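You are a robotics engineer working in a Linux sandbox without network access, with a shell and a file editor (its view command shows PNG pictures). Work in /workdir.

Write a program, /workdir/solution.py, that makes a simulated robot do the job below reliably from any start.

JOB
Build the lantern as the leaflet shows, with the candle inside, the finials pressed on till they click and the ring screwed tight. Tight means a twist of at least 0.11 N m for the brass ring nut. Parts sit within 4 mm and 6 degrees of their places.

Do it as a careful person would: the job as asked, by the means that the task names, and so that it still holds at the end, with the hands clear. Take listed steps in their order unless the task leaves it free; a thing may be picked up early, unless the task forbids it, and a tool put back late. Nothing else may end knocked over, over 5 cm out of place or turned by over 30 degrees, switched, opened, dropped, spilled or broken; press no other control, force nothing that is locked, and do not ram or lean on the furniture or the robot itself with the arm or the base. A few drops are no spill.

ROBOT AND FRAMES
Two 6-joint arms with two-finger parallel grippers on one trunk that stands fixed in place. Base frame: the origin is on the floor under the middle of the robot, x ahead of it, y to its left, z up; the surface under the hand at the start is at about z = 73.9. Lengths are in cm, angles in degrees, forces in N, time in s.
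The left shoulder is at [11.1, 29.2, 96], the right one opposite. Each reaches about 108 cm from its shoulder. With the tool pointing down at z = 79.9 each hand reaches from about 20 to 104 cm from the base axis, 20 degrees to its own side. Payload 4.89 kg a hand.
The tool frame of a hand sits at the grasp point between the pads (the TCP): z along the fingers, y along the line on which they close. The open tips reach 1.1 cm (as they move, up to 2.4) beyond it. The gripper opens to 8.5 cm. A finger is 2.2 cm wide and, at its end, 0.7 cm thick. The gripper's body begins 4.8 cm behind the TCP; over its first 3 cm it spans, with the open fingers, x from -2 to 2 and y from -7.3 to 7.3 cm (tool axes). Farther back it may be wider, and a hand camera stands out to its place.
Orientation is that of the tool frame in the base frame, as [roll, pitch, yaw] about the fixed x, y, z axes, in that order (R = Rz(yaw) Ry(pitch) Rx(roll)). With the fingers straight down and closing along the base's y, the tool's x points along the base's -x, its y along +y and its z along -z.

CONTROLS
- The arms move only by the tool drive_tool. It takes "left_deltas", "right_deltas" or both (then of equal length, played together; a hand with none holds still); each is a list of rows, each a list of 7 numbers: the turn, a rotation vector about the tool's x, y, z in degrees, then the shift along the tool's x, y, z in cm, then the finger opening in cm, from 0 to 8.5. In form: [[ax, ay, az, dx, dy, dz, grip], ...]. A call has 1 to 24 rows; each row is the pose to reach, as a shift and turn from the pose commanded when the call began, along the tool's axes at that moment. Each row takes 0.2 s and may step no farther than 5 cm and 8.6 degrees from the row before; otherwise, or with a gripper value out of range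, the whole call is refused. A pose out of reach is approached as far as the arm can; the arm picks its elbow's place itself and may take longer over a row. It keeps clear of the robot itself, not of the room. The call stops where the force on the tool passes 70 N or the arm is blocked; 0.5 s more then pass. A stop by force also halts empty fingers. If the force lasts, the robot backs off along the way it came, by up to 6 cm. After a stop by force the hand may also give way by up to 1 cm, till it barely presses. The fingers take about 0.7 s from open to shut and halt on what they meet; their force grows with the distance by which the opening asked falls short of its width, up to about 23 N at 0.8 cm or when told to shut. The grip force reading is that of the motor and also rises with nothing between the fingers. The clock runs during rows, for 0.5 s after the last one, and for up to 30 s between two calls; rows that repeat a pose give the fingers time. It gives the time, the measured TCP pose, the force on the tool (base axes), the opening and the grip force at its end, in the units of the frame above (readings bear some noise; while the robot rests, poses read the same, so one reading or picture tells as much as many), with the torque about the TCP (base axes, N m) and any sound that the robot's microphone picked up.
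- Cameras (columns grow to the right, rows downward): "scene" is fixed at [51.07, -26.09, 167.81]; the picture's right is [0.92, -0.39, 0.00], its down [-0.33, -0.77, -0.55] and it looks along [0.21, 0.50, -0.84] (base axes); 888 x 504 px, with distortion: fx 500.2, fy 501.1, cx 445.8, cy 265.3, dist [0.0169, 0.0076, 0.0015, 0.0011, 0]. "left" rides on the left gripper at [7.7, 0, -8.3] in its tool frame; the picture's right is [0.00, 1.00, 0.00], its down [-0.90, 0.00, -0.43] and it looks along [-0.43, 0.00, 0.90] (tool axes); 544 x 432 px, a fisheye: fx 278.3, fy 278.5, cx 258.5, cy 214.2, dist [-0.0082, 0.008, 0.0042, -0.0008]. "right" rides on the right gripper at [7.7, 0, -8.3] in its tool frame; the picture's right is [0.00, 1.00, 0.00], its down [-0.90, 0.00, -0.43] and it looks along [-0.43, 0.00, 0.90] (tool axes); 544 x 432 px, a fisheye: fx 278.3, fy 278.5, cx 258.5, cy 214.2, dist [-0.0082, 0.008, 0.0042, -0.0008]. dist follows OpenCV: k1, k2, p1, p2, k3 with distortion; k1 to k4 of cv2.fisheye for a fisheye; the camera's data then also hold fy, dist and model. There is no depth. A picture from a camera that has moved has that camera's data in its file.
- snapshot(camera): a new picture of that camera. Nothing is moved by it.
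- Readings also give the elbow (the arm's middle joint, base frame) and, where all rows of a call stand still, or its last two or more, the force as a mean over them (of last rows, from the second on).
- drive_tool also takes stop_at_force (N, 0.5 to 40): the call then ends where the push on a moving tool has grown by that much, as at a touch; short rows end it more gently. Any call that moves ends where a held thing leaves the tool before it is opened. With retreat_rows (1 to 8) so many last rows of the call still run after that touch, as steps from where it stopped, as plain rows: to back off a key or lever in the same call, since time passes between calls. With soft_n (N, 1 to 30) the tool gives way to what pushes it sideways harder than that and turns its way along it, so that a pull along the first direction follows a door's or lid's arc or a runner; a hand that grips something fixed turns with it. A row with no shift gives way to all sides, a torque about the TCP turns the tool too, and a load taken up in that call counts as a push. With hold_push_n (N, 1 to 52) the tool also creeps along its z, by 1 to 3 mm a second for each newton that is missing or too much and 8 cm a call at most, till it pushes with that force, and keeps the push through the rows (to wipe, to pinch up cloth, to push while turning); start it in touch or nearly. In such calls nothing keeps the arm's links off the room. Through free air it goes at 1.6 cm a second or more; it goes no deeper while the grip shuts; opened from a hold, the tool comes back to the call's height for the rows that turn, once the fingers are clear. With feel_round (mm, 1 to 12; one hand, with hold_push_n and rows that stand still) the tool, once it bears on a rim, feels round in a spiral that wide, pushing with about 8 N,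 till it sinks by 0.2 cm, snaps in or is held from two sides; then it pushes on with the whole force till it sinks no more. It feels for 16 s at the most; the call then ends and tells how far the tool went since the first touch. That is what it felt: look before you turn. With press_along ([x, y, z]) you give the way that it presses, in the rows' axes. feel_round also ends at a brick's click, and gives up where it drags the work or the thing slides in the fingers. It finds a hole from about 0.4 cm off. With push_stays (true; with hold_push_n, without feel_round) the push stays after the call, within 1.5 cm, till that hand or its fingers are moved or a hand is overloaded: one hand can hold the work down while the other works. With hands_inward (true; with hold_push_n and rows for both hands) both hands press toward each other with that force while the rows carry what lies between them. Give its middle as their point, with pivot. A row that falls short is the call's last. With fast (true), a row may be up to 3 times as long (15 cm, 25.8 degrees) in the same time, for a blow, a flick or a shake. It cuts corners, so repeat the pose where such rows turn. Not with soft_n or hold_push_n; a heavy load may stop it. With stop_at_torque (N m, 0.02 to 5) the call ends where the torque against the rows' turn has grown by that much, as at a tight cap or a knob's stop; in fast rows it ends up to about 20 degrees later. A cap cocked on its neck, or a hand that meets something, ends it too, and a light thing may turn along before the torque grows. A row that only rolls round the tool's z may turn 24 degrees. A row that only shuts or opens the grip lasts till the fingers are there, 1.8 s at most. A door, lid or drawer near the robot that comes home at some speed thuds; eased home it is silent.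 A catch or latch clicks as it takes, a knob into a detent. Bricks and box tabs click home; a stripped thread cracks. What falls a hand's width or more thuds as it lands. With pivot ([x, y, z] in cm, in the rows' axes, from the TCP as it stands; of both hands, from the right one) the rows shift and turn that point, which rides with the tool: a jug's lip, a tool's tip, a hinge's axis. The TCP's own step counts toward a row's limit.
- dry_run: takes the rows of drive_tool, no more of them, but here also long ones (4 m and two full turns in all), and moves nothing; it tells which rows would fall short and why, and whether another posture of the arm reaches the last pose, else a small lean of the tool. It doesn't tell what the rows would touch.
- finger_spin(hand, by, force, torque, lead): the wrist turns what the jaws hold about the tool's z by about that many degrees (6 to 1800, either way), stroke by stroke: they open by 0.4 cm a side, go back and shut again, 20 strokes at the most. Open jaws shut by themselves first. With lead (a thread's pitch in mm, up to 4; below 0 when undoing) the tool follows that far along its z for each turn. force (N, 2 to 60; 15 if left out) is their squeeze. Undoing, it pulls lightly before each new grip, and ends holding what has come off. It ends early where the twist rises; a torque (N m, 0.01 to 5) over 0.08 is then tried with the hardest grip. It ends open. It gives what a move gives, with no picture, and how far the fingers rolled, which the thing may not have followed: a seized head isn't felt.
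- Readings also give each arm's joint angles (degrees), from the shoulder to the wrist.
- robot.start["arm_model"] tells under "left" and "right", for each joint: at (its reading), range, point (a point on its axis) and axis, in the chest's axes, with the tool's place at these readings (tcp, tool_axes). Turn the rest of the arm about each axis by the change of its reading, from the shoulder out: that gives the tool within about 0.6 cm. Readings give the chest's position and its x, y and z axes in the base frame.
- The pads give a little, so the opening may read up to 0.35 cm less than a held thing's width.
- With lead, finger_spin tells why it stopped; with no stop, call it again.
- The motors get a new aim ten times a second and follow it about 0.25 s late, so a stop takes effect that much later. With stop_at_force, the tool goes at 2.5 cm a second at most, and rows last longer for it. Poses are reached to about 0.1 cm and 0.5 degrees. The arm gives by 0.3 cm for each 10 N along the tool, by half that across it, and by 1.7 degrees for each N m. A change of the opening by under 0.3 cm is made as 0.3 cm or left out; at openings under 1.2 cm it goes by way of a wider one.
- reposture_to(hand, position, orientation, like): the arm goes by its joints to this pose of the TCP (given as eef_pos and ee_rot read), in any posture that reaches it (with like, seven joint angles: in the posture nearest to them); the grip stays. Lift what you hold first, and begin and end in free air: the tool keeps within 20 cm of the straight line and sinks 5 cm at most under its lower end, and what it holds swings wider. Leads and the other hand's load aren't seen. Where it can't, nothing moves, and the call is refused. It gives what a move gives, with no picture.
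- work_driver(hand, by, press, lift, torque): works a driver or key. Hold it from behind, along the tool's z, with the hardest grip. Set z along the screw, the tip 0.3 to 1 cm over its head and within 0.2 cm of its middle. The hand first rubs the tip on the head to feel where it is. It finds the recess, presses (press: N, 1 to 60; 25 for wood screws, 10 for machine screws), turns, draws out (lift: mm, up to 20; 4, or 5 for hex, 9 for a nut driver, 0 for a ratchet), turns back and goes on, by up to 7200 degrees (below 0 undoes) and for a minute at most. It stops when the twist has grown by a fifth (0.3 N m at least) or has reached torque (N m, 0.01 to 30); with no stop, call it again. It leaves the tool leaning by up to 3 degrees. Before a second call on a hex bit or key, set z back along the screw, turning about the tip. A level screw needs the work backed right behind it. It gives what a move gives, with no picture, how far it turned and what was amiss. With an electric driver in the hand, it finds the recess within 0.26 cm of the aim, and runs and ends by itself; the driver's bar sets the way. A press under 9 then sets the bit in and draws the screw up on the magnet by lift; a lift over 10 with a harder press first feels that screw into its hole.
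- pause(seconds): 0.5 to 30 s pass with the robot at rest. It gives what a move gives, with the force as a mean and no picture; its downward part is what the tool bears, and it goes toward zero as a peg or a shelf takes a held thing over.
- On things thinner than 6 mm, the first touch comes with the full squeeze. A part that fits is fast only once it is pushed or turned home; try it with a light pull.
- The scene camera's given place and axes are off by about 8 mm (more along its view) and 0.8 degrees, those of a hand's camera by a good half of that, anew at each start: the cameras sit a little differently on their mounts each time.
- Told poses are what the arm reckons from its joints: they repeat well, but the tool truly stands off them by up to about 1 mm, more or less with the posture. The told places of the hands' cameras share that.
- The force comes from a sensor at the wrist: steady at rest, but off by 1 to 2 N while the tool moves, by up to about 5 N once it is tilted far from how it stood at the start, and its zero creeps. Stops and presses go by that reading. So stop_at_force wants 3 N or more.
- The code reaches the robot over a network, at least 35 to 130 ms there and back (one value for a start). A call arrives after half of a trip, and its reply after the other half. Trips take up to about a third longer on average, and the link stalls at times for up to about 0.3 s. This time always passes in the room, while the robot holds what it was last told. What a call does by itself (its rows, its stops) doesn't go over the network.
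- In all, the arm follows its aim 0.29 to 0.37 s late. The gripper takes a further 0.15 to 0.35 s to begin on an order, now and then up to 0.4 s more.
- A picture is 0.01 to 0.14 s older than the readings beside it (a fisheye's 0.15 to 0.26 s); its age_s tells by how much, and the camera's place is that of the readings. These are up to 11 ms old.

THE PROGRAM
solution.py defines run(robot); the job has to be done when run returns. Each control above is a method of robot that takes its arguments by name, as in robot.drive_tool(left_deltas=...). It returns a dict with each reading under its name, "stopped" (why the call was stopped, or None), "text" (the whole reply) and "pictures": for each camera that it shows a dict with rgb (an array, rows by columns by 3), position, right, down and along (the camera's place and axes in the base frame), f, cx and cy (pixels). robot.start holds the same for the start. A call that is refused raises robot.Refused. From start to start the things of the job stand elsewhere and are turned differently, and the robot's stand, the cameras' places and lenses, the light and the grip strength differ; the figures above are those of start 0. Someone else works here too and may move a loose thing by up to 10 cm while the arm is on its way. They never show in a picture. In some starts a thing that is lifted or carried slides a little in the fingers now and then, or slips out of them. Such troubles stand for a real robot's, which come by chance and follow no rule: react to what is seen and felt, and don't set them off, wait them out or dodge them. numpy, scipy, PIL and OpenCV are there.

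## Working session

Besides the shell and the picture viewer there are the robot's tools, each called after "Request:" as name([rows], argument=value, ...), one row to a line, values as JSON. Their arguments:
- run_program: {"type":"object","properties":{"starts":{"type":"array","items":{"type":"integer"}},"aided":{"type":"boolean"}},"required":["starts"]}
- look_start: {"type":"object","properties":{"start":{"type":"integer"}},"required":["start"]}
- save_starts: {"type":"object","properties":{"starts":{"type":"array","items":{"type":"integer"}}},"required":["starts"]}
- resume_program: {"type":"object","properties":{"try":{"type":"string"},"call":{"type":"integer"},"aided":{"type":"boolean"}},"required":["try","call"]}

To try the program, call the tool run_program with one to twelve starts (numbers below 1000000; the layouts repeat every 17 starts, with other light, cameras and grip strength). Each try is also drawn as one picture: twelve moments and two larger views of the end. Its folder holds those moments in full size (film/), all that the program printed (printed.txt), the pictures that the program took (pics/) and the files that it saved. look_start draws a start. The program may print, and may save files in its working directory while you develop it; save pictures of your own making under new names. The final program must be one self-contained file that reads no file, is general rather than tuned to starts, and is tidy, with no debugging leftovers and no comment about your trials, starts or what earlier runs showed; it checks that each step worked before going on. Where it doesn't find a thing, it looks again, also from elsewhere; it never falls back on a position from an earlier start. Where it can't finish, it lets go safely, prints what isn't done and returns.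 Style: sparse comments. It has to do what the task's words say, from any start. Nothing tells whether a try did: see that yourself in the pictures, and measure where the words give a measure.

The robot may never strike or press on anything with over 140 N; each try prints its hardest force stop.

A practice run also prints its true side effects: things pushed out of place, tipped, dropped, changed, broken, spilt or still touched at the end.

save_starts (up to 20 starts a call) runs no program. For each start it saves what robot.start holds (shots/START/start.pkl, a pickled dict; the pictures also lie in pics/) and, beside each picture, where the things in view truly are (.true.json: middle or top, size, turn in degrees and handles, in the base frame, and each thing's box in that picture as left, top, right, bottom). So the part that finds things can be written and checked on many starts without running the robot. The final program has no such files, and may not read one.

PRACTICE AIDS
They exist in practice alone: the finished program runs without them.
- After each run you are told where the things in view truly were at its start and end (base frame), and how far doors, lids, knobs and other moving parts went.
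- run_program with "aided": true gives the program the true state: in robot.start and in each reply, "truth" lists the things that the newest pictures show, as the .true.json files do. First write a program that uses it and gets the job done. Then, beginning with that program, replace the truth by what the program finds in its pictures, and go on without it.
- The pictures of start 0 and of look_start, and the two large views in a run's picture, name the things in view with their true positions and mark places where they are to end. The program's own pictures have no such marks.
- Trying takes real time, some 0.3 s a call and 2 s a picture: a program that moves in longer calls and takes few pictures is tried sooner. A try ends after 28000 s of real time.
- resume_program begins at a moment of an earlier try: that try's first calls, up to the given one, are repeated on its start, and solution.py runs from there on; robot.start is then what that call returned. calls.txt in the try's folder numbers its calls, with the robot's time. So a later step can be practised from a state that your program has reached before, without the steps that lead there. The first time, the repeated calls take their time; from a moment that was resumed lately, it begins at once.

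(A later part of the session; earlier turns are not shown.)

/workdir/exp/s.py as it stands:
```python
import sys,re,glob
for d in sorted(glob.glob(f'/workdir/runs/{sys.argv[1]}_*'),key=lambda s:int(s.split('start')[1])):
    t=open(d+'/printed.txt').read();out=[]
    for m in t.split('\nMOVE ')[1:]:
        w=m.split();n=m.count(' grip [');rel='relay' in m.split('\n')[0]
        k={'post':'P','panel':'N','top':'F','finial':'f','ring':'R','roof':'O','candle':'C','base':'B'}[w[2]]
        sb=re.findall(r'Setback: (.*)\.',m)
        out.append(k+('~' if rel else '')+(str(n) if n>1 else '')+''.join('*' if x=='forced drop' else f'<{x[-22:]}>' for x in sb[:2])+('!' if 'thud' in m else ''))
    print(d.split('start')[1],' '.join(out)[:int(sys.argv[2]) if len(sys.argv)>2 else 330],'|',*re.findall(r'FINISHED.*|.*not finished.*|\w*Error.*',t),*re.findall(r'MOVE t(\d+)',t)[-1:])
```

Request:
run_program(starts=[221,222,223,224,225,226,227,228,229,230,231,232])

```text
start 221: the program ran to its end; ended at 1109 s after 454 calls; force stops 0; side effects: none; picture: runs/049_start221/film.png
truly, at the start (base frame, cm): lantern base middle [85.6, 26.1, 75.7], turned -173.0 degrees; grooved post middle [81.6, 58.8, 82.2], turned -79.0 degrees; lantern panel middle [89.0, 12.5, 80.6], turned 15.0 degrees; grooved post middle [82.7, 53.3, 82.2], turned 101.0 degrees; lantern panel middle [90.1, 8.1, 80.6], turned 15.0 degrees; grooved post middle [83.7, 47.8, 82.2], turned 11.0 degrees; lantern panel middle [91.3, 3.6, 80.6], turned 15.0 degrees; grooved post middle [84.8, 42.3, 82.2], turned -169.0 degrees; lantern panel middle [92.4, -0.8, 80.6], turned 15.0 degrees; battery candle middle [70.1, 14.1, 77.3], turned -36.0 degrees; top frame middle [74.2,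 1.7, 75.0], turned 113.0 degrees; lantern roof middle [79.9, -15.1, 77.5], turned -82.0 degrees; pointed finial middle [70.2, 38.0, 75.3], turned 72.0 degrees; pointed finial middle [63.5, 46.0, 75.3], turned -179.0 degrees; pointed finial middle [74.8, 42.6, 75.3], turned -132.0 degrees; pointed finial middle [68.6, 57.2, 75.3], turned 92.0 degrees
truly, at the end (base frame, cm): lantern base middle [71.2, 19.5, 75.7], turned 141.0 degrees; lantern panel middle [74.6, 16.8, 82.4], turned -129.0 degrees; grooved post middle [71.7, 13.3, 82.8], turned 51.0 degrees; lantern panel middle [74.0, 22.9, 82.4], turned -39.0 degrees; grooved post middle [65.0, 18.9, 82.8], turned -38.0 degrees; lantern panel middle [68.4, 16.1, 82.4], turned 140.0 degrees; grooved post middle [77.4, 20.2, 82.8], turned 141.0 degrees; battery candle middle [71.2, 19.5, 78.3], turned 53.0 degrees; top frame middle [71.3, 19.5, 88.6], turned -40.0 degrees; lantern roof middle [71.3, 19.5, 91.3], turned 52.0 degrees; pointed finial middle [77.4, 20.2, 90.5], turned 56.0 degrees; pointed finial middle [65.0, 18.9, 90.5], turned -133.0 degrees; pointed finial middle [71.7, 13.3, 90.4], turned -137.0 degrees; pointed finial middle [70.6, 25.7, 90.4], turned 73.0 degrees; brass ring nut middle [71.3, 19.5, 95.6], turned -77.0 degrees

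start 222: the program ran to its end; ended at 1115 s after 498 calls; force stops 0; side effects: none; picture: runs/049_start222/film.png
truly, at the start (base frame, cm): lantern base middle [77.5, -45.3, 75.9], turned -127.0 degrees; grooved post middle [99.1, -17.8, 82.4], turned -127.0 degrees; lantern panel middle [68.7, -53.7, 80.8], turned -36.0 degrees; grooved post middle [95.8, -22.2, 82.4], turned 53.0 degrees; lantern panel middle [66.0, -57.5, 80.8], turned -36.0 degrees; grooved post middle [92.4, -26.7, 82.4], turned -37.0 degrees; lantern panel middle [63.3, -61.2, 80.8], turned -36.0 degrees; grooved post middle [89.0, -31.2, 82.4], turned 143.0 degrees; lantern panel middle [60.6, -64.9, 80.8], turned -36.0 degrees; battery candle middle [99.3, -2.0, 77.5], turned 102.0 degrees; top frame middle [50.1, -49.0, 75.2], turned -53.0 degrees; lantern roof middle [42.9, -69.8, 77.8], turned 164.0 degrees; pointed finial middle [66.8, -39.5, 75.6], turned -133.0 degrees; pointed finial middle [88.5, -15.5, 75.6], turned 135.0 degrees; pointed finial middle [82.0, -27.1, 75.6], turned 96.0 degrees; pointed finial middle [92.3, -37.5, 75.6], turned -128.0 degrees
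truly, at the end (base frame, cm): lantern base middle [64.9, -85.3, 75.9], turned -15.0 degrees; grooved post middle [59.5, -88.4, 83.0], turned -17.0 degrees; lantern panel middle [69.2, -86.4, 82.6], turned 75.0 degrees; grooved post middle [61.7, -80.0, 83.0], turned -106.0 degrees; lantern panel middle [60.6, -84.2, 82.6], turned 75.0 degrees; lantern panel middle [66.0, -81.0, 82.6], turned 166.0 degrees; grooved post middle [70.2, -82.2, 83.0], turned 165.0 degrees; lantern panel middle [63.8, -89.6, 82.6], turned -16.0 degrees; battery candle middle [64.8, -85.4, 78.5], turned 154.0 degrees; top frame middle [64.9, -85.4, 88.8], turned -15.0 degrees; lantern roof middle [64.8, -85.4, 91.6], turned 166.0 degrees; pointed finial middle [61.7, -80.0, 90.7], turned -96.0 degrees; pointed finial middle [68.0, -90.8, 90.7], turned 173.0 degrees; pointed finial middle [70.2, -82.2, 90.7], turned 102.0 degrees; pointed finial middle [59.5, -88.4, 90.7], turned 162.0 degrees; brass ring nut middle [64.8, -85.4, 95.9], turned 1.0 degrees

start 223: the program ran to its end; ended at 1049 s after 449 calls; force stops 0; side effects: none; picture: runs/049_start223/film.png
truly, at the start (base frame, cm): lantern base middle [79.9, -3.0, 74.7], turned 14.0 degrees; grooved post middle [82.4, 32.5, 81.2], turned -72.0 degrees; lantern panel middle [86.5, -29.4, 79.6], turned -26.0 degrees; grooved post middle [84.2, 27.2, 81.2], turned 108.0 degrees; lantern panel middle [84.5, -33.5, 79.6], turned -26.0 degrees; grooved post middle [85.9, 21.8, 81.2], turned 18.0 degrees; lantern panel middle [82.5, -37.7, 79.6], turned -26.0 degrees; grooved post middle [87.7, 16.5, 81.2], turned -162.0 degrees; lantern panel middle [80.5, -41.8, 79.6], turned -26.0 degrees; battery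 candle middle [59.0, -18.4, 76.3], turned 170.0 degrees; top frame middle [68.5, -25.0, 74.0], turned 168.0 degrees; lantern roof middle [61.6, -39.8, 76.5], turned 104.0 degrees; pointed finial middle [72.3, 11.5, 74.3], turned -97.0 degrees; pointed finial middle [60.6, -2.1, 74.3], turned 112.0 degrees; pointed finial middle [100.1, 34.9, 74.3], turned 148.0 degrees; pointed finial middle [90.8, 8.0, 74.3], turned -3.0 degrees
truly, at the end (base frame, cm): lantern base middle [79.9, -3.0, 74.7], turned 14.0 degrees; grooved post middle [85.3, -6.2, 81.8], turned 103.0 degrees; lantern panel middle [84.3, -1.9, 81.4], turned 103.0 degrees; grooved post middle [74.6, 0.2, 81.8], turned -76.0 degrees; lantern panel middle [78.9, 1.3, 81.4], turned 13.0 degrees; grooved post middle [76.7, -8.3, 81.8], turned 13.0 degrees; lantern panel middle [81.0, -7.3, 81.4], turned 13.0 degrees; grooved post middle [83.2, 2.3, 81.8], turned -166.0 degrees; lantern panel middle [75.7, -4.0, 81.4], turned -77.0 degrees; battery candle middle [79.9, -3.0, 77.3], turned 115.0 degrees; top frame middle [80.0, -3.0, 87.6], turned -167.0 degrees; lantern roof middle [80.0, -3.0, 90.3], turned 11.0 degrees; pointed finial middle [76.7, -8.3, 89.5], turned -160.0 degrees; pointed finial middle [85.3, -6.2, 89.5], turned -130.0 degrees; pointed finial middle [74.6, 0.2, 89.5], turned 122.0 degrees; pointed finial middle [83.2, 2.3, 89.5], turned 117.0 degrees

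start 224: the program ran to its end; ended at 1627 s after 767 calls; force stops 0; side effects: none; picture: runs/049_start224/film.png
truly, at the start (base frame, cm): lantern base middle [88.0, 6.3, 75.5], turned 83.0 degrees; grooved post middle [89.2, 48.2, 82.0], turned -97.0 degrees; lantern panel middle [92.1, -12.5, 80.4], turned -3.0 degrees; grooved post middle [88.5, 42.6, 82.0], turned 83.0 degrees; lantern panel middle [91.9, -17.1, 80.4], turned -3.0 degrees; grooved post middle [87.9, 37.0, 82.0], turned -7.0 degrees; lantern panel middle [91.7, -21.7, 80.4], turned -3.0 degrees; grooved post middle [87.2, 31.5, 82.0], turned 173.0 degrees; lantern panel middle [91.5, -26.3, 80.4], turned -3.0 degrees; battery candle middle [74.0, 19.6, 77.1], turned 51.0 degrees; top frame middle [74.8, -14.6, 74.8], turned -158.0 degrees; lantern roof middle [75.6, -36.0, 77.3], turned -92.0 degrees; pointed finial middle [78.9, 35.7, 75.1], turned -48.0 degrees; pointed finial middle [74.3, 39.0, 75.1], turned -111.0 degrees; pointed finial middle [97.4, 49.7, 75.1], turned 89.0 degrees; pointed finial middle [84.8, 23.0, 75.1], turned 137.0 degrees
truly, at the end (base frame, cm): lantern base middle [72.4, 3.2, 75.5], turned 1.0 degrees; grooved post middle [67.9, 7.6, 82.6], turned -90.0 degrees; lantern panel middle [68.0, 3.2, 82.2], turned -90.0 degrees; grooved post middle [76.8, -1.1, 82.6], turned 91.0 degrees; lantern panel middle [72.3, 7.6, 82.2], turned 0.0 degrees; grooved post middle [68.0, -1.2, 82.6], turned 1.0 degrees; lantern panel middle [72.5, -1.2, 82.2], turned 0.0 degrees; grooved post middle [76.7, 7.7, 82.6], turned -179.0 degrees; lantern panel middle [76.8, 3.2, 82.2], turned -90.0 degrees; top frame middle [72.4, 3.2, 88.4],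 turned -180.0 degrees; lantern roof middle [72.4, 3.1, 91.1], turned 180.0 degrees; pointed finial middle [67.9, 7.6, 90.2], turned 12.0 degrees; pointed finial middle [76.8, -1.1, 90.2], turned -160.0 degrees; pointed finial middle [68.0, -1.2, 90.2], turned 158.0 degrees; pointed finial middle [76.7, 7.7, 90.2], turned 138.0 degrees; brass ring nut middle [72.4, 3.1, 95.4], turned 85.0 degrees

start 225: the program ran to its end; ended at 1272 s after 550 calls; force stops 0; side effects: none; picture: runs/049_start225/film.png
truly, at the start (base frame, cm): lantern base middle [80.1, 9.6, 74.5], turned -135.0 degrees; grooved post middle [90.0, 41.6, 81.0], turned -101.0 degrees; lantern panel middle [86.1, -12.6, 79.4], turned -1.0 degrees; grooved post middle [89.0, 36.1, 81.0], turned 79.0 degrees; lantern panel middle [86.1, -17.2, 79.4], turned -1.0 degrees; grooved post middle [87.9, 30.6, 81.0], turned -11.0 degrees; lantern panel middle [86.0, -21.8, 79.4], turned -1.0 degrees; grooved post middle [86.9, 25.1, 81.0], turned 169.0 degrees; lantern panel middle [86.0, -26.4, 79.4], turned -1.0 degrees; battery candle middle [98.8, 33.7, 76.1], turned 133.0 degrees; top frame middle [71.3, -8.8, 73.8], turned 176.0 degrees; lantern roof middle [69.1, -28.4, 76.3], turned 71.0 degrees; pointed finial middle [74.0, 50.4, 74.1], turned 119.0 degrees; pointed finial middle [67.2, 54.3, 74.1], turned -82.0 degrees; pointed finial middle [77.4, 39.4, 74.1], turned 39.0 degrees; pointed finial middle [72.2, 26.8, 74.1], turned 137.0 degrees
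truly, at the end (base frame, cm): lantern base middle [69.6, 7.8, 74.5], turned -4.0 degrees; grooved post middle [74.4, 11.9, 81.6], turned 176.0 degrees; lantern panel middle [65.2, 8.1, 81.2], turned 85.0 degrees; grooved post middle [73.7, 3.0, 81.6], turned 85.0 degrees; lantern panel middle [69.3, 3.4, 81.2], turned 176.0 degrees; grooved post middle [65.6, 12.5, 81.6], turned -94.0 degrees; lantern panel middle [74.0, 7.5, 81.2], turned 86.0 degrees; grooved post middle [64.9, 3.7, 81.6], turned -6.0 degrees; lantern panel middle [70.0, 12.2, 81.2], turned 175.0 degrees; battery candle middle [69.7, 7.7, 77.1], turned -77.0 degrees; top frame middle [69.7, 7.8, 87.4], turned -5.0 degrees; lantern roof middle [69.7, 7.8, 90.1], turned -4.0 degrees; pointed finial middle [64.9, 3.7, 89.2], turned -177.0 degrees; pointed finial middle [74.4, 11.9, 89.2], turned 66.0 degrees; pointed finial middle [65.6, 12.5, 89.2], turned 77.0 degrees; pointed finial middle [73.7, 3.0, 89.2], turned -142.0 degrees

start 226: the program ran to its end; ended at 1034 s after 458 calls; force stops 0; side effects: none; picture: runs/049_start226/film.png
truly, at the start (base frame, cm): lantern base middle [90.3, 11.9, 76.1], turned -91.0 degrees; grooved post middle [94.6, 47.5, 82.6], turned -107.0 degrees; lantern panel middle [93.4, -11.4, 81.0], turned 6.0 degrees; grooved post middle [93.0, 42.2, 82.6], turned 73.0 degrees; lantern panel middle [93.8, -16.0, 81.0], turned 6.0 degrees; grooved post middle [91.4, 36.8, 82.6], turned -17.0 degrees; lantern panel middle [94.3, -20.5, 81.0], turned 6.0 degrees; grooved post middle [89.8, 31.4, 82.6], turned 163.0 degrees; lantern panel middle [94.7, -25.1, 81.0], turned 6.0 degrees; battery candle middle [86.3, 0.0, 77.7],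 turned 166.0 degrees; top frame middle [72.5, 2.2, 75.4], turned 21.0 degrees; lantern roof middle [80.6, -21.6, 78.0], turned 13.0 degrees; pointed finial middle [72.2, 14.9, 75.8], turned 148.0 degrees; pointed finial middle [75.3, 44.1, 75.8], turned 22.0 degrees; pointed finial middle [83.6, 40.7, 75.8], turned 25.0 degrees; pointed finial middle [81.5, 22.6, 75.8], turned 137.0 degrees
truly, at the end (base frame, cm): lantern base middle [75.0, -15.7, 76.1], turned 180.0 degrees; grooved post middle [79.5, -11.2, 83.2], turned -180.0 degrees; lantern panel middle [70.6, -15.6, 82.8], turned -90.0 degrees; grooved post middle [70.6, -20.1, 83.2], turned 0.0 degrees; lantern panel middle [75.0, -11.2, 82.8], turned 0.0 degrees; grooved post middle [70.6, -11.2, 83.2], turned -90.0 degrees; lantern panel middle [79.5, -15.7, 82.8], turned -90.0 degrees; grooved post middle [79.5, -20.1, 83.2], turned 90.0 degrees; lantern panel middle [75.0, -20.1, 82.8], turned 0.0 degrees; battery candle middle [75.0, -15.7, 78.7], turned 90.0 degrees; top frame middle [75.0, -15.6, 89.0], turned 91.0 degrees; lantern roof middle [75.0, -15.6, 91.8], turned 3.0 degrees; pointed finial middle [79.5, -11.2, 90.9], turned 156.0 degrees; pointed finial middle [70.6, -11.2, 90.9], turned 91.0 degrees; pointed finial middle [70.6, -20.1, 90.9], turned -80.0 degrees; pointed finial middle [79.5, -20.1, 90.9], turned -175.0 degrees

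start 227: the program ran to its end; ended at 1053 s after 453 calls; force stops 0; side effects: none; picture: runs/049_start227/film.png
truly, at the start (base frame, cm): lantern base middle [82.4, 22.1, 74.7], turned -85.0 degrees; grooved post middle [83.3, 52.3, 81.2], turned -74.0 degrees; lantern panel middle [90.9, -6.3, 79.6], turned 9.0 degrees; grooved post middle [84.9, 46.9, 81.2], turned 106.0 degrees; lantern panel middle [91.6, -10.8, 79.6], turned 9.0 degrees; grooved post middle [86.4, 41.5, 81.2], turned 16.0 degrees; lantern panel middle [92.2, -15.4, 79.6], turned 9.0 degrees; grooved post middle [88.0, 36.2, 81.2], turned -164.0 degrees; lantern panel middle [92.9, -19.9, 79.6], turned 9.0 degrees; battery candle middle [72.4, 37.8, 76.3], turned 177.0 degrees; top frame middle [83.6, 3.6, 74.0], turned 10.0 degrees; lantern roof middle [91.9, -29.8, 76.5], turned -58.0 degrees; pointed finial middle [90.7, 61.4, 74.3], turned -119.0 degrees; pointed finial middle [64.7, 55.7, 74.3], turned -170.0 degrees; pointed finial middle [72.6, 31.9, 74.3], turned -169.0 degrees; pointed finial middle [74.2, 4.4, 74.3], turned -16.0 degrees
truly, at the end (base frame, cm): lantern base middle [77.9, -6.7, 74.7], turned 9.0 degrees; grooved post middle [72.9, -3.0, 81.8], turned -81.0 degrees; lantern panel middle [73.5, -7.4, 81.4], turned 98.0 degrees; lantern panel middle [78.6, -11.1, 81.4], turned 8.0 degrees; grooved post middle [74.2, -11.7, 81.8], turned 8.0 degrees; lantern panel middle [77.3, -2.4, 81.4], turned 8.0 degrees; grooved post middle [83.0, -10.4, 81.8], turned 99.0 degrees; lantern panel middle [82.3, -6.1, 81.4], turned 99.0 degrees; battery candle middle [77.9, -6.8, 77.3], turned 12.0 degrees; top frame middle [78.0, -6.7, 87.6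], turned 8.0 degrees; lantern roof middle [78.0, -6.7, 90.3], turned -172.0 degrees; pointed finial middle [81.6, -1.7, 89.5], turned 122.0 degrees; pointed finial middle [72.9, -3.0, 89.5], turned -171.0 degrees; pointed finial middle [83.0, -10.4, 89.5], turned -114.0 degrees; pointed finial middle [74.2, -11.7, 89.5], turned -134.0 degrees; brass ring nut middle [78.0, -6.7, 94.6], turned 70.0 degrees

start 228: the program ran to its end; ended at 1581 s after 779 calls; force stops 1, the hardest at 72 N; side effects: none; picture: runs/049_start228/film.png
truly, at the start (base frame, cm): lantern base middle [87.7, 10.1, 74.3], turned -82.0 degrees; grooved post middle [90.5, 42.7, 80.8], turned -91.0 degrees; lantern panel middle [87.2, -14.3, 79.2], turned -15.0 degrees; grooved post middle [90.4, 37.1, 80.8], turned 89.0 degrees; lantern panel middle [86.0, -18.7, 79.2], turned -15.0 degrees; grooved post middle [90.3, 31.5, 80.8], turned -1.0 degrees; lantern panel middle [84.8, -23.2, 79.2], turned -15.0 degrees; grooved post middle [90.1, 25.9, 80.8], turned 179.0 degrees; lantern panel middle [83.7, -27.6, 79.2], turned -15.0 degrees; battery candle middle [74.0, 18.7, 75.9], turned -162.0 degrees; top frame middle [69.0, -12.9, 73.6], turned -24.0 degrees; lantern roof middle [73.4, -28.9, 76.1], turned 160.0 degrees; pointed finial middle [89.7, 52.0, 73.9], turned 117.0 degrees; pointed finial middle [105.6, 32.6, 73.9], turned -29.0 degrees; pointed finial middle [83.0, 32.1, 73.9], turned 130.0 degrees; pointed finial middle [67.3, 8.2, 73.9], turned 77.0 degrees
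truly, at the end (base frame, cm): lantern base middle [70.7, -9.7, 74.3], turned -2.0 degrees; grooved post middle [66.1, -14.1, 81.4], turned -2.0 degrees; lantern panel middle [75.1, -9.9, 81.0], turned -93.0 degrees; grooved post middle [75.3, -5.4, 81.4], turned 179.0 degrees; lantern panel middle [66.3, -9.7, 81.0], turned 88.0 degrees; grooved post middle [66.4, -5.2, 81.4], turned -91.0 degrees; lantern panel middle [70.4, -14.1, 81.0], turned -2.0 degrees; grooved post middle [74.9, -14.3, 81.4], turned 88.0 degrees; lantern panel middle [70.9, -5.3, 81.0], turned -1.0 degrees; top frame middle [70.7, -9.7, 87.2], turned -2.0 degrees; lantern roof middle [70.7, -9.6, 89.9], turned -92.0 degrees; pointed finial middle [66.4, -5.2, 89.0], turned 157.0 degrees; pointed finial middle [66.1, -14.1, 89.0], turned 171.0 degrees; pointed finial middle [74.9, -14.3, 89.0], turned -161.0 degrees; pointed finial middle [75.3, -5.5, 89.2], turned 73.0 degrees; brass ring nut middle [70.7, -9.6, 94.8], turned -136.0 degrees

start 229: the program ran to its end; ended at 1097 s after 464 calls; force stops 0; side effects: none; picture: runs/049_start229/film.png
truly, at the start (base frame, cm): lantern base middle [76.7, 6.0, 74.5], turned -67.0 degrees; grooved post middle [90.9, 38.8, 81.0], turned -96.0 degrees; lantern panel middle [87.5, -17.3, 79.4], turned -11.0 degrees; grooved post middle [90.3, 33.3, 81.0], turned 84.0 degrees; lantern panel middle [86.6, -21.8, 79.4], turned -11.0 degrees; grooved post middle [89.7, 27.7, 81.0], turned -6.0 degrees; lantern panel middle [85.8, -26.3, 79.4], turned -11.0 degrees; grooved post middle [89.2, 22.1, 81.0], turned 174.0 degrees; lantern panel middle [84.9, -30.8, 79.4], turned -11.0 degrees; battery candle middle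 [63.7, 21.6, 76.1], turned 60.0 degrees; top frame middle [73.6, -12.8, 73.8], turned 88.0 degrees; lantern roof middle [72.6, -34.7, 76.4], turned 69.0 degrees; pointed finial middle [64.1, 30.2, 74.1], turned 162.0 degrees; pointed finial middle [76.1, 29.3, 74.1], turned 16.0 degrees; pointed finial middle [76.7, 38.2, 74.1], turned 45.0 degrees; pointed finial middle [91.1, 6.2, 74.1], turned -62.0 degrees
truly, at the end (base frame, cm): lantern base middle [73.1, 5.0, 74.5], turned -138.0 degrees; grooved post middle [66.9, 5.3, 81.6], turned -48.0 degrees; grooved post middle [72.9, -1.3, 81.6], turned 41.0 degrees; lantern panel middle [76.2, 1.7, 81.2], turned 42.0 degrees; grooved post middle [79.4, 4.6, 81.6], turned 132.0 degrees; lantern panel middle [69.9, 2.0, 81.2], turned -48.0 degrees; lantern panel middle [76.4, 7.9, 81.2], turned -49.0 degrees; battery candle middle [73.1, 5.0, 77.1], turned -30.0 degrees; top frame middle [73.2, 5.0, 87.4], turned -138.0 degrees; lantern roof middle [73.2, 5.0, 90.2], turned 43.0 degrees; pointed finial middle [73.4, 11.2, 89.3], turned 84.0 degrees; pointed finial middle [79.4, 4.6, 89.3], turned 107.0 degrees; pointed finial middle [66.9, 5.3, 89.3], turned 151.0 degrees; pointed finial middle [72.9, -1.3, 89.3], turned 156.0 degrees; brass ring nut middle [73.2, 5.0, 94.5], turned 91.0 degrees

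start 230: the program ran to its end; ended at 1004 s after 427 calls; force stops 0; side effects: none; picture: runs/049_start230/film.png
truly, at the start (base frame, cm): lantern base middle [87.1, 0.4, 74.5], turned -96.0 degrees; grooved post middle [96.8, 31.8, 81.0], turned -107.0 degrees; lantern panel middle [88.8, -16.3, 79.4], turned -12.0 degrees; grooved post middle [95.2, 26.4, 81.0], turned 73.0 degrees; lantern panel middle [87.9, -20.8, 79.4], turned -12.0 degrees; grooved post middle [93.5, 21.1, 81.0], turned -17.0 degrees; lantern panel middle [86.9, -25.3, 79.4], turned -12.0 degrees; grooved post middle [91.9, 15.7, 81.0], turned 163.0 degrees; lantern panel middle [86.0, -29.8, 79.4], turned -12.0 degrees; battery candle middle [66.9, 9.5, 76.1], turned -1.0 degrees; top frame middle [67.2, -6.0, 73.8], turned 104.0 degrees; lantern roof middle [68.2, -25.6, 76.3], turned 128.0 degrees; pointed finial middle [81.1, 34.8, 74.1], turned 168.0 degrees; pointed finial middle [88.7, 45.8, 74.1], turned -93.0 degrees; pointed finial middle [91.6, 39.9, 74.1], turned -132.0 degrees; pointed finial middle [77.1, 10.4, 74.1], turned 110.0 degrees
truly, at the end (base frame, cm): lantern base middle [74.9, -3.8, 74.5], turned 38.0 degrees; grooved post middle [68.8, -3.0, 81.6], turned -51.0 degrees; grooved post middle [74.1, -10.0, 81.6], turned 37.0 degrees; lantern panel middle [78.4, -1.2, 81.2], turned 128.0 degrees; grooved post middle [75.7, 2.4, 81.6], turned -142.0 degrees; lantern panel middle [71.4, -6.5, 81.2], turned 128.0 degrees; grooved post middle [81.1, -4.6, 81.6], turned 128.0 degrees; battery candle middle [75.0, -3.8, 77.1], turned 73.0 degrees; top frame middle [74.9, -3.8, 87.4], turned 37.0 degrees; lantern roof middle [74.9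, -3.8, 90.1], turned -141.0 degrees; pointed finial middle [75.7, 2.4, 89.3], turned -143.0 degrees; pointed finial middle [68.8, -3.0, 89.2], turned 104.0 degrees; pointed finial middle [74.1, -10.0, 89.2], turned 121.0 degrees; pointed finial middle [81.1, -4.6, 89.3], turned 103.0 degrees; brass ring nut middle [74.9, -3.8, 94.4], turned 95.0 degrees

start 231: the program ran to its end; ended at 989 s after 435 calls; force stops 0; side effects: none; picture: runs/049_start231/film.png
truly, at the start (base frame, cm): lantern base middle [85.6, 7.9, 76.1], turned 98.0 degrees; grooved post middle [86.7, 42.6, 82.6], turned -76.0 degrees; lantern panel middle [91.0, -7.3, 81.0], turned 33.0 degrees; grooved post middle [88.1, 37.2, 82.6], turned 104.0 degrees; lantern panel middle [93.6, -11.1, 81.0], turned 33.0 degrees; grooved post middle [89.5, 31.8, 82.6], turned 14.0 degrees; lantern panel middle [96.1, -15.0, 81.0], turned 33.0 degrees; grooved post middle [90.9, 26.4, 82.6], turned -166.0 degrees; lantern panel middle [98.6, -18.9, 81.0], turned 33.0 degrees; battery candle middle [64.4, 13.3, 77.7], turned 151.0 degrees; top frame middle [69.6, -12.7, 75.4], turned 175.0 degrees; lantern roof middle [67.9, -33.4, 77.9], turned 25.0 degrees; pointed finial middle [66.5, 25.8, 75.7], turned 24.0 degrees; pointed finial middle [79.9, 19.4, 75.7], turned 99.0 degrees; pointed finial middle [72.1, -0.7, 75.7], turned 177.0 degrees; pointed finial middle [67.0, -0.2, 75.7], turned 96.0 degrees
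truly, at the end (base frame, cm): lantern base middle [71.3, -14.6, 76.1], turned 2.0 degrees; grooved post middle [75.8, -18.9, 83.2], turned 93.0 degrees; lantern panel middle [75.7, -14.4, 82.8], turned 91.0 degrees; grooved post middle [67.0, -19.2, 83.2], turned 2.0 degrees; lantern panel middle [71.4, -19.1, 82.8], turned -178.0 degrees; grooved post middle [66.7, -10.4, 83.2], turned -89.0 degrees; lantern panel middle [71.1, -10.2, 82.8], turned -179.0 degrees; lantern panel middle [66.8, -14.8, 82.8], turned 92.0 degrees; battery candle middle [71.2, -14.7, 78.7], turned -74.0 degrees; top frame middle [71.2, -14.6, 89.0], turned 92.0 degrees; lantern roof middle [71.2, -14.6, 91.7], turned 3.0 degrees; pointed finial middle [66.7, -10.4, 90.9], turned 100.0 degrees; pointed finial middle [75.8, -18.9, 90.8], turned 173.0 degrees; pointed finial middle [75.5, -10.0, 90.8], turned 145.0 degrees; pointed finial middle [67.0, -19.2, 90.9], turned 98.0 degrees; brass ring nut middle [71.2, -14.6, 96.0], turned 121.0 degrees

start 232: the program ran to its end; ended at 1007 s after 447 calls; force stops 0; side effects: none; picture: runs/049_start232/film.png
truly, at the start (base frame, cm): lantern base middle [72.2, 22.9, 74.7], turned -95.0 degrees; grooved post middle [77.3, 60.2, 81.2], turned -60.0 degrees; lantern panel middle [90.6, 6.1, 79.6], turned 13.0 degrees; grooved post middle [80.1, 55.4, 81.2], turned 120.0 degrees; lantern panel middle [91.7, 1.6, 79.6], turned 13.0 degrees; grooved post middle [82.8, 50.5, 81.2], turned 30.0 degrees; lantern panel middle [92.7, -2.9, 79.6], turned 13.0 degrees; grooved post middle [85.6, 45.6, 81.2], turned -150.0 degrees; lantern panel middle [93.8, -7.3, 79.6], turned 13.0 degrees; battery candle middle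 [60.5, 38.7, 76.3], turned -147.0 degrees; top frame middle [74.9, 0.6, 74.0], turned -159.0 degrees; lantern roof middle [83.0, -17.5, 76.6], turned 40.0 degrees; pointed finial middle [73.9, 71.5, 74.4], turned 171.0 degrees; pointed finial middle [68.4, 44.5, 74.4], turned 132.0 degrees; pointed finial middle [85.0, 28.8, 74.4], turned 99.0 degrees; pointed finial middle [69.6, 34.4, 74.4], turned -75.0 degrees
truly, at the end (base frame, cm): lantern base middle [75.1, 0.9, 74.7], turned -168.0 degrees; grooved post middle [70.0, 4.3, 81.8], turned -79.0 degrees; lantern panel middle [79.5, 1.7, 81.4], turned -80.0 degrees; grooved post middle [71.7, -4.3, 81.8], turned 11.0 degrees; lantern panel middle [76.1, -3.5, 81.4], turned 10.0 degrees; lantern panel middle [74.3, 5.2, 81.4], turned 10.0 degrees; grooved post middle [80.4, -2.6, 81.8], turned 101.0 degrees; lantern panel middle [70.8, 0.0, 81.4], turned -80.0 degrees; top frame middle [75.2, 0.8, 87.6], turned 11.0 degrees; lantern roof middle [75.1, 0.8, 90.4], turned 100.0 degrees; pointed finial middle [70.0, 4.3, 89.5], turned -123.0 degrees; pointed finial middle [71.7, -4.3, 89.5], turned -160.0 degrees; pointed finial middle [80.4, -2.6, 89.5], turned -144.0 degrees; pointed finial middle [78.6, 6.0, 89.5], turned 125.0 degrees; brass ring nut middle [75.1, 0.8, 94.7], turned 84.0 degrees
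```

```bash
cd /workdir && python exp/s.py 049 420; for d in runs/049_*; do echo $d $(grep -c snap $d/printed.txt) $(grep "push_n14" $d/printed.txt | tail -3 | grep -o "M[-0-9.]*" | tr '\n' ' ') $(grep -c "push_n14" $d/printed.txt) $(grep -o "thud\|crack" $d/printed.txt | tr '\n' ' ') $(grep "Not done" $d/printed.txt); done
```

```text
221 C~ B~ C P P P P N N N N F f f f f~ f O R~ R~ R | FINISHED [] 1105.7 865
222 B~ C P P P P N N<ped out of the fingers> N~2 N N N F<ped out of the fingers> F f f f f~ f f O R~ R | FINISHED [] 1110.3 881
223 C<le is not where it was> C P P P P N N N N F f f~ f f~ f f~ f O R~ R | FINISHED [] 1045.8 811
224 R~ B~ C P<ped out of the fingers> P P P P28<ped out of the fingers><he post does not go in> P~ P<st is not where it was> P<st is not where it was> P N N N N F f<ped out of the fingers> f f<ped out of the fingers> f f~ f f~ f O R~ R~ R | FINISHED [] 1623.0 1382
225 B~ C P P<ped out of the fingers> P~ P~6 P P P N N N N F f f f f~ f O R~<rs missed the ring nut> R~ R~ R | FINISHED [] 1267.6 1037
226 O~ B~ C P P P P N N N N F f f4 f f~ f O R~ R | FINISHED [] 1028.5 816
227 F~ B~ C P P P P N N N N F f f f~ f f~ f O R~ R | FINISHED [] 1049.0 812
228 F~ B~ C P P P P N N N N F f f f~ f f~ f O R~ R14<ing nut does not go in><s now the measured one> R~<ut is not where it was> R~<ut is not where it was> O<of is not where it was> O<e brought to its place><e brought to its place> | FINISHED ['1 x ring nut to place'] 1576.8 1217
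229 B~ C P P P P N N N N F f~ f f2 f~ f f~ f O R~ R | FINISHED [] 1088.8 864
230 F~ B~ C P P P P<st is not where it was> P N N N N F f f f f O R~ R | FINISHED [] 998.1 772
231 F~ B~ C P P P P N N N N F f f f f~ f O R~ R | FINISHED [] 983.6 763
232 F~ B~ C P P P P N N N N F f f f f~ f~ f O R~ R~ R | FINISHED [] 1003.6 791
runs/049_start221 4 M0.15 M0.18 M0.2 9
runs/049_start222 4 M0.18 M0.18 M0.23 11
runs/049_start223 4 M0.19 M0.21 M0.33 12
runs/049_start224 4 M0.16 M0.15 M0.24 12
runs/049_start225 4 M0.2 M0.17 M0.23 8
runs/049_start226 4 M0.17 M0.18 M0.2 7
runs/049_start227 4 M0.16 M0.18 M0.22 10
runs/049_start228 4 0 Not done: 1 x ring nut to place.
runs/049_start229 4 M0.21 M0.22 M0.23 10
runs/049_start230 4 M0.14 M0.17 M0.19 7
runs/049_start231 4 M0.18 M0.21 M0.24 9
runs/049_start232 4 M0.17 M0.21 M0.28 10
```

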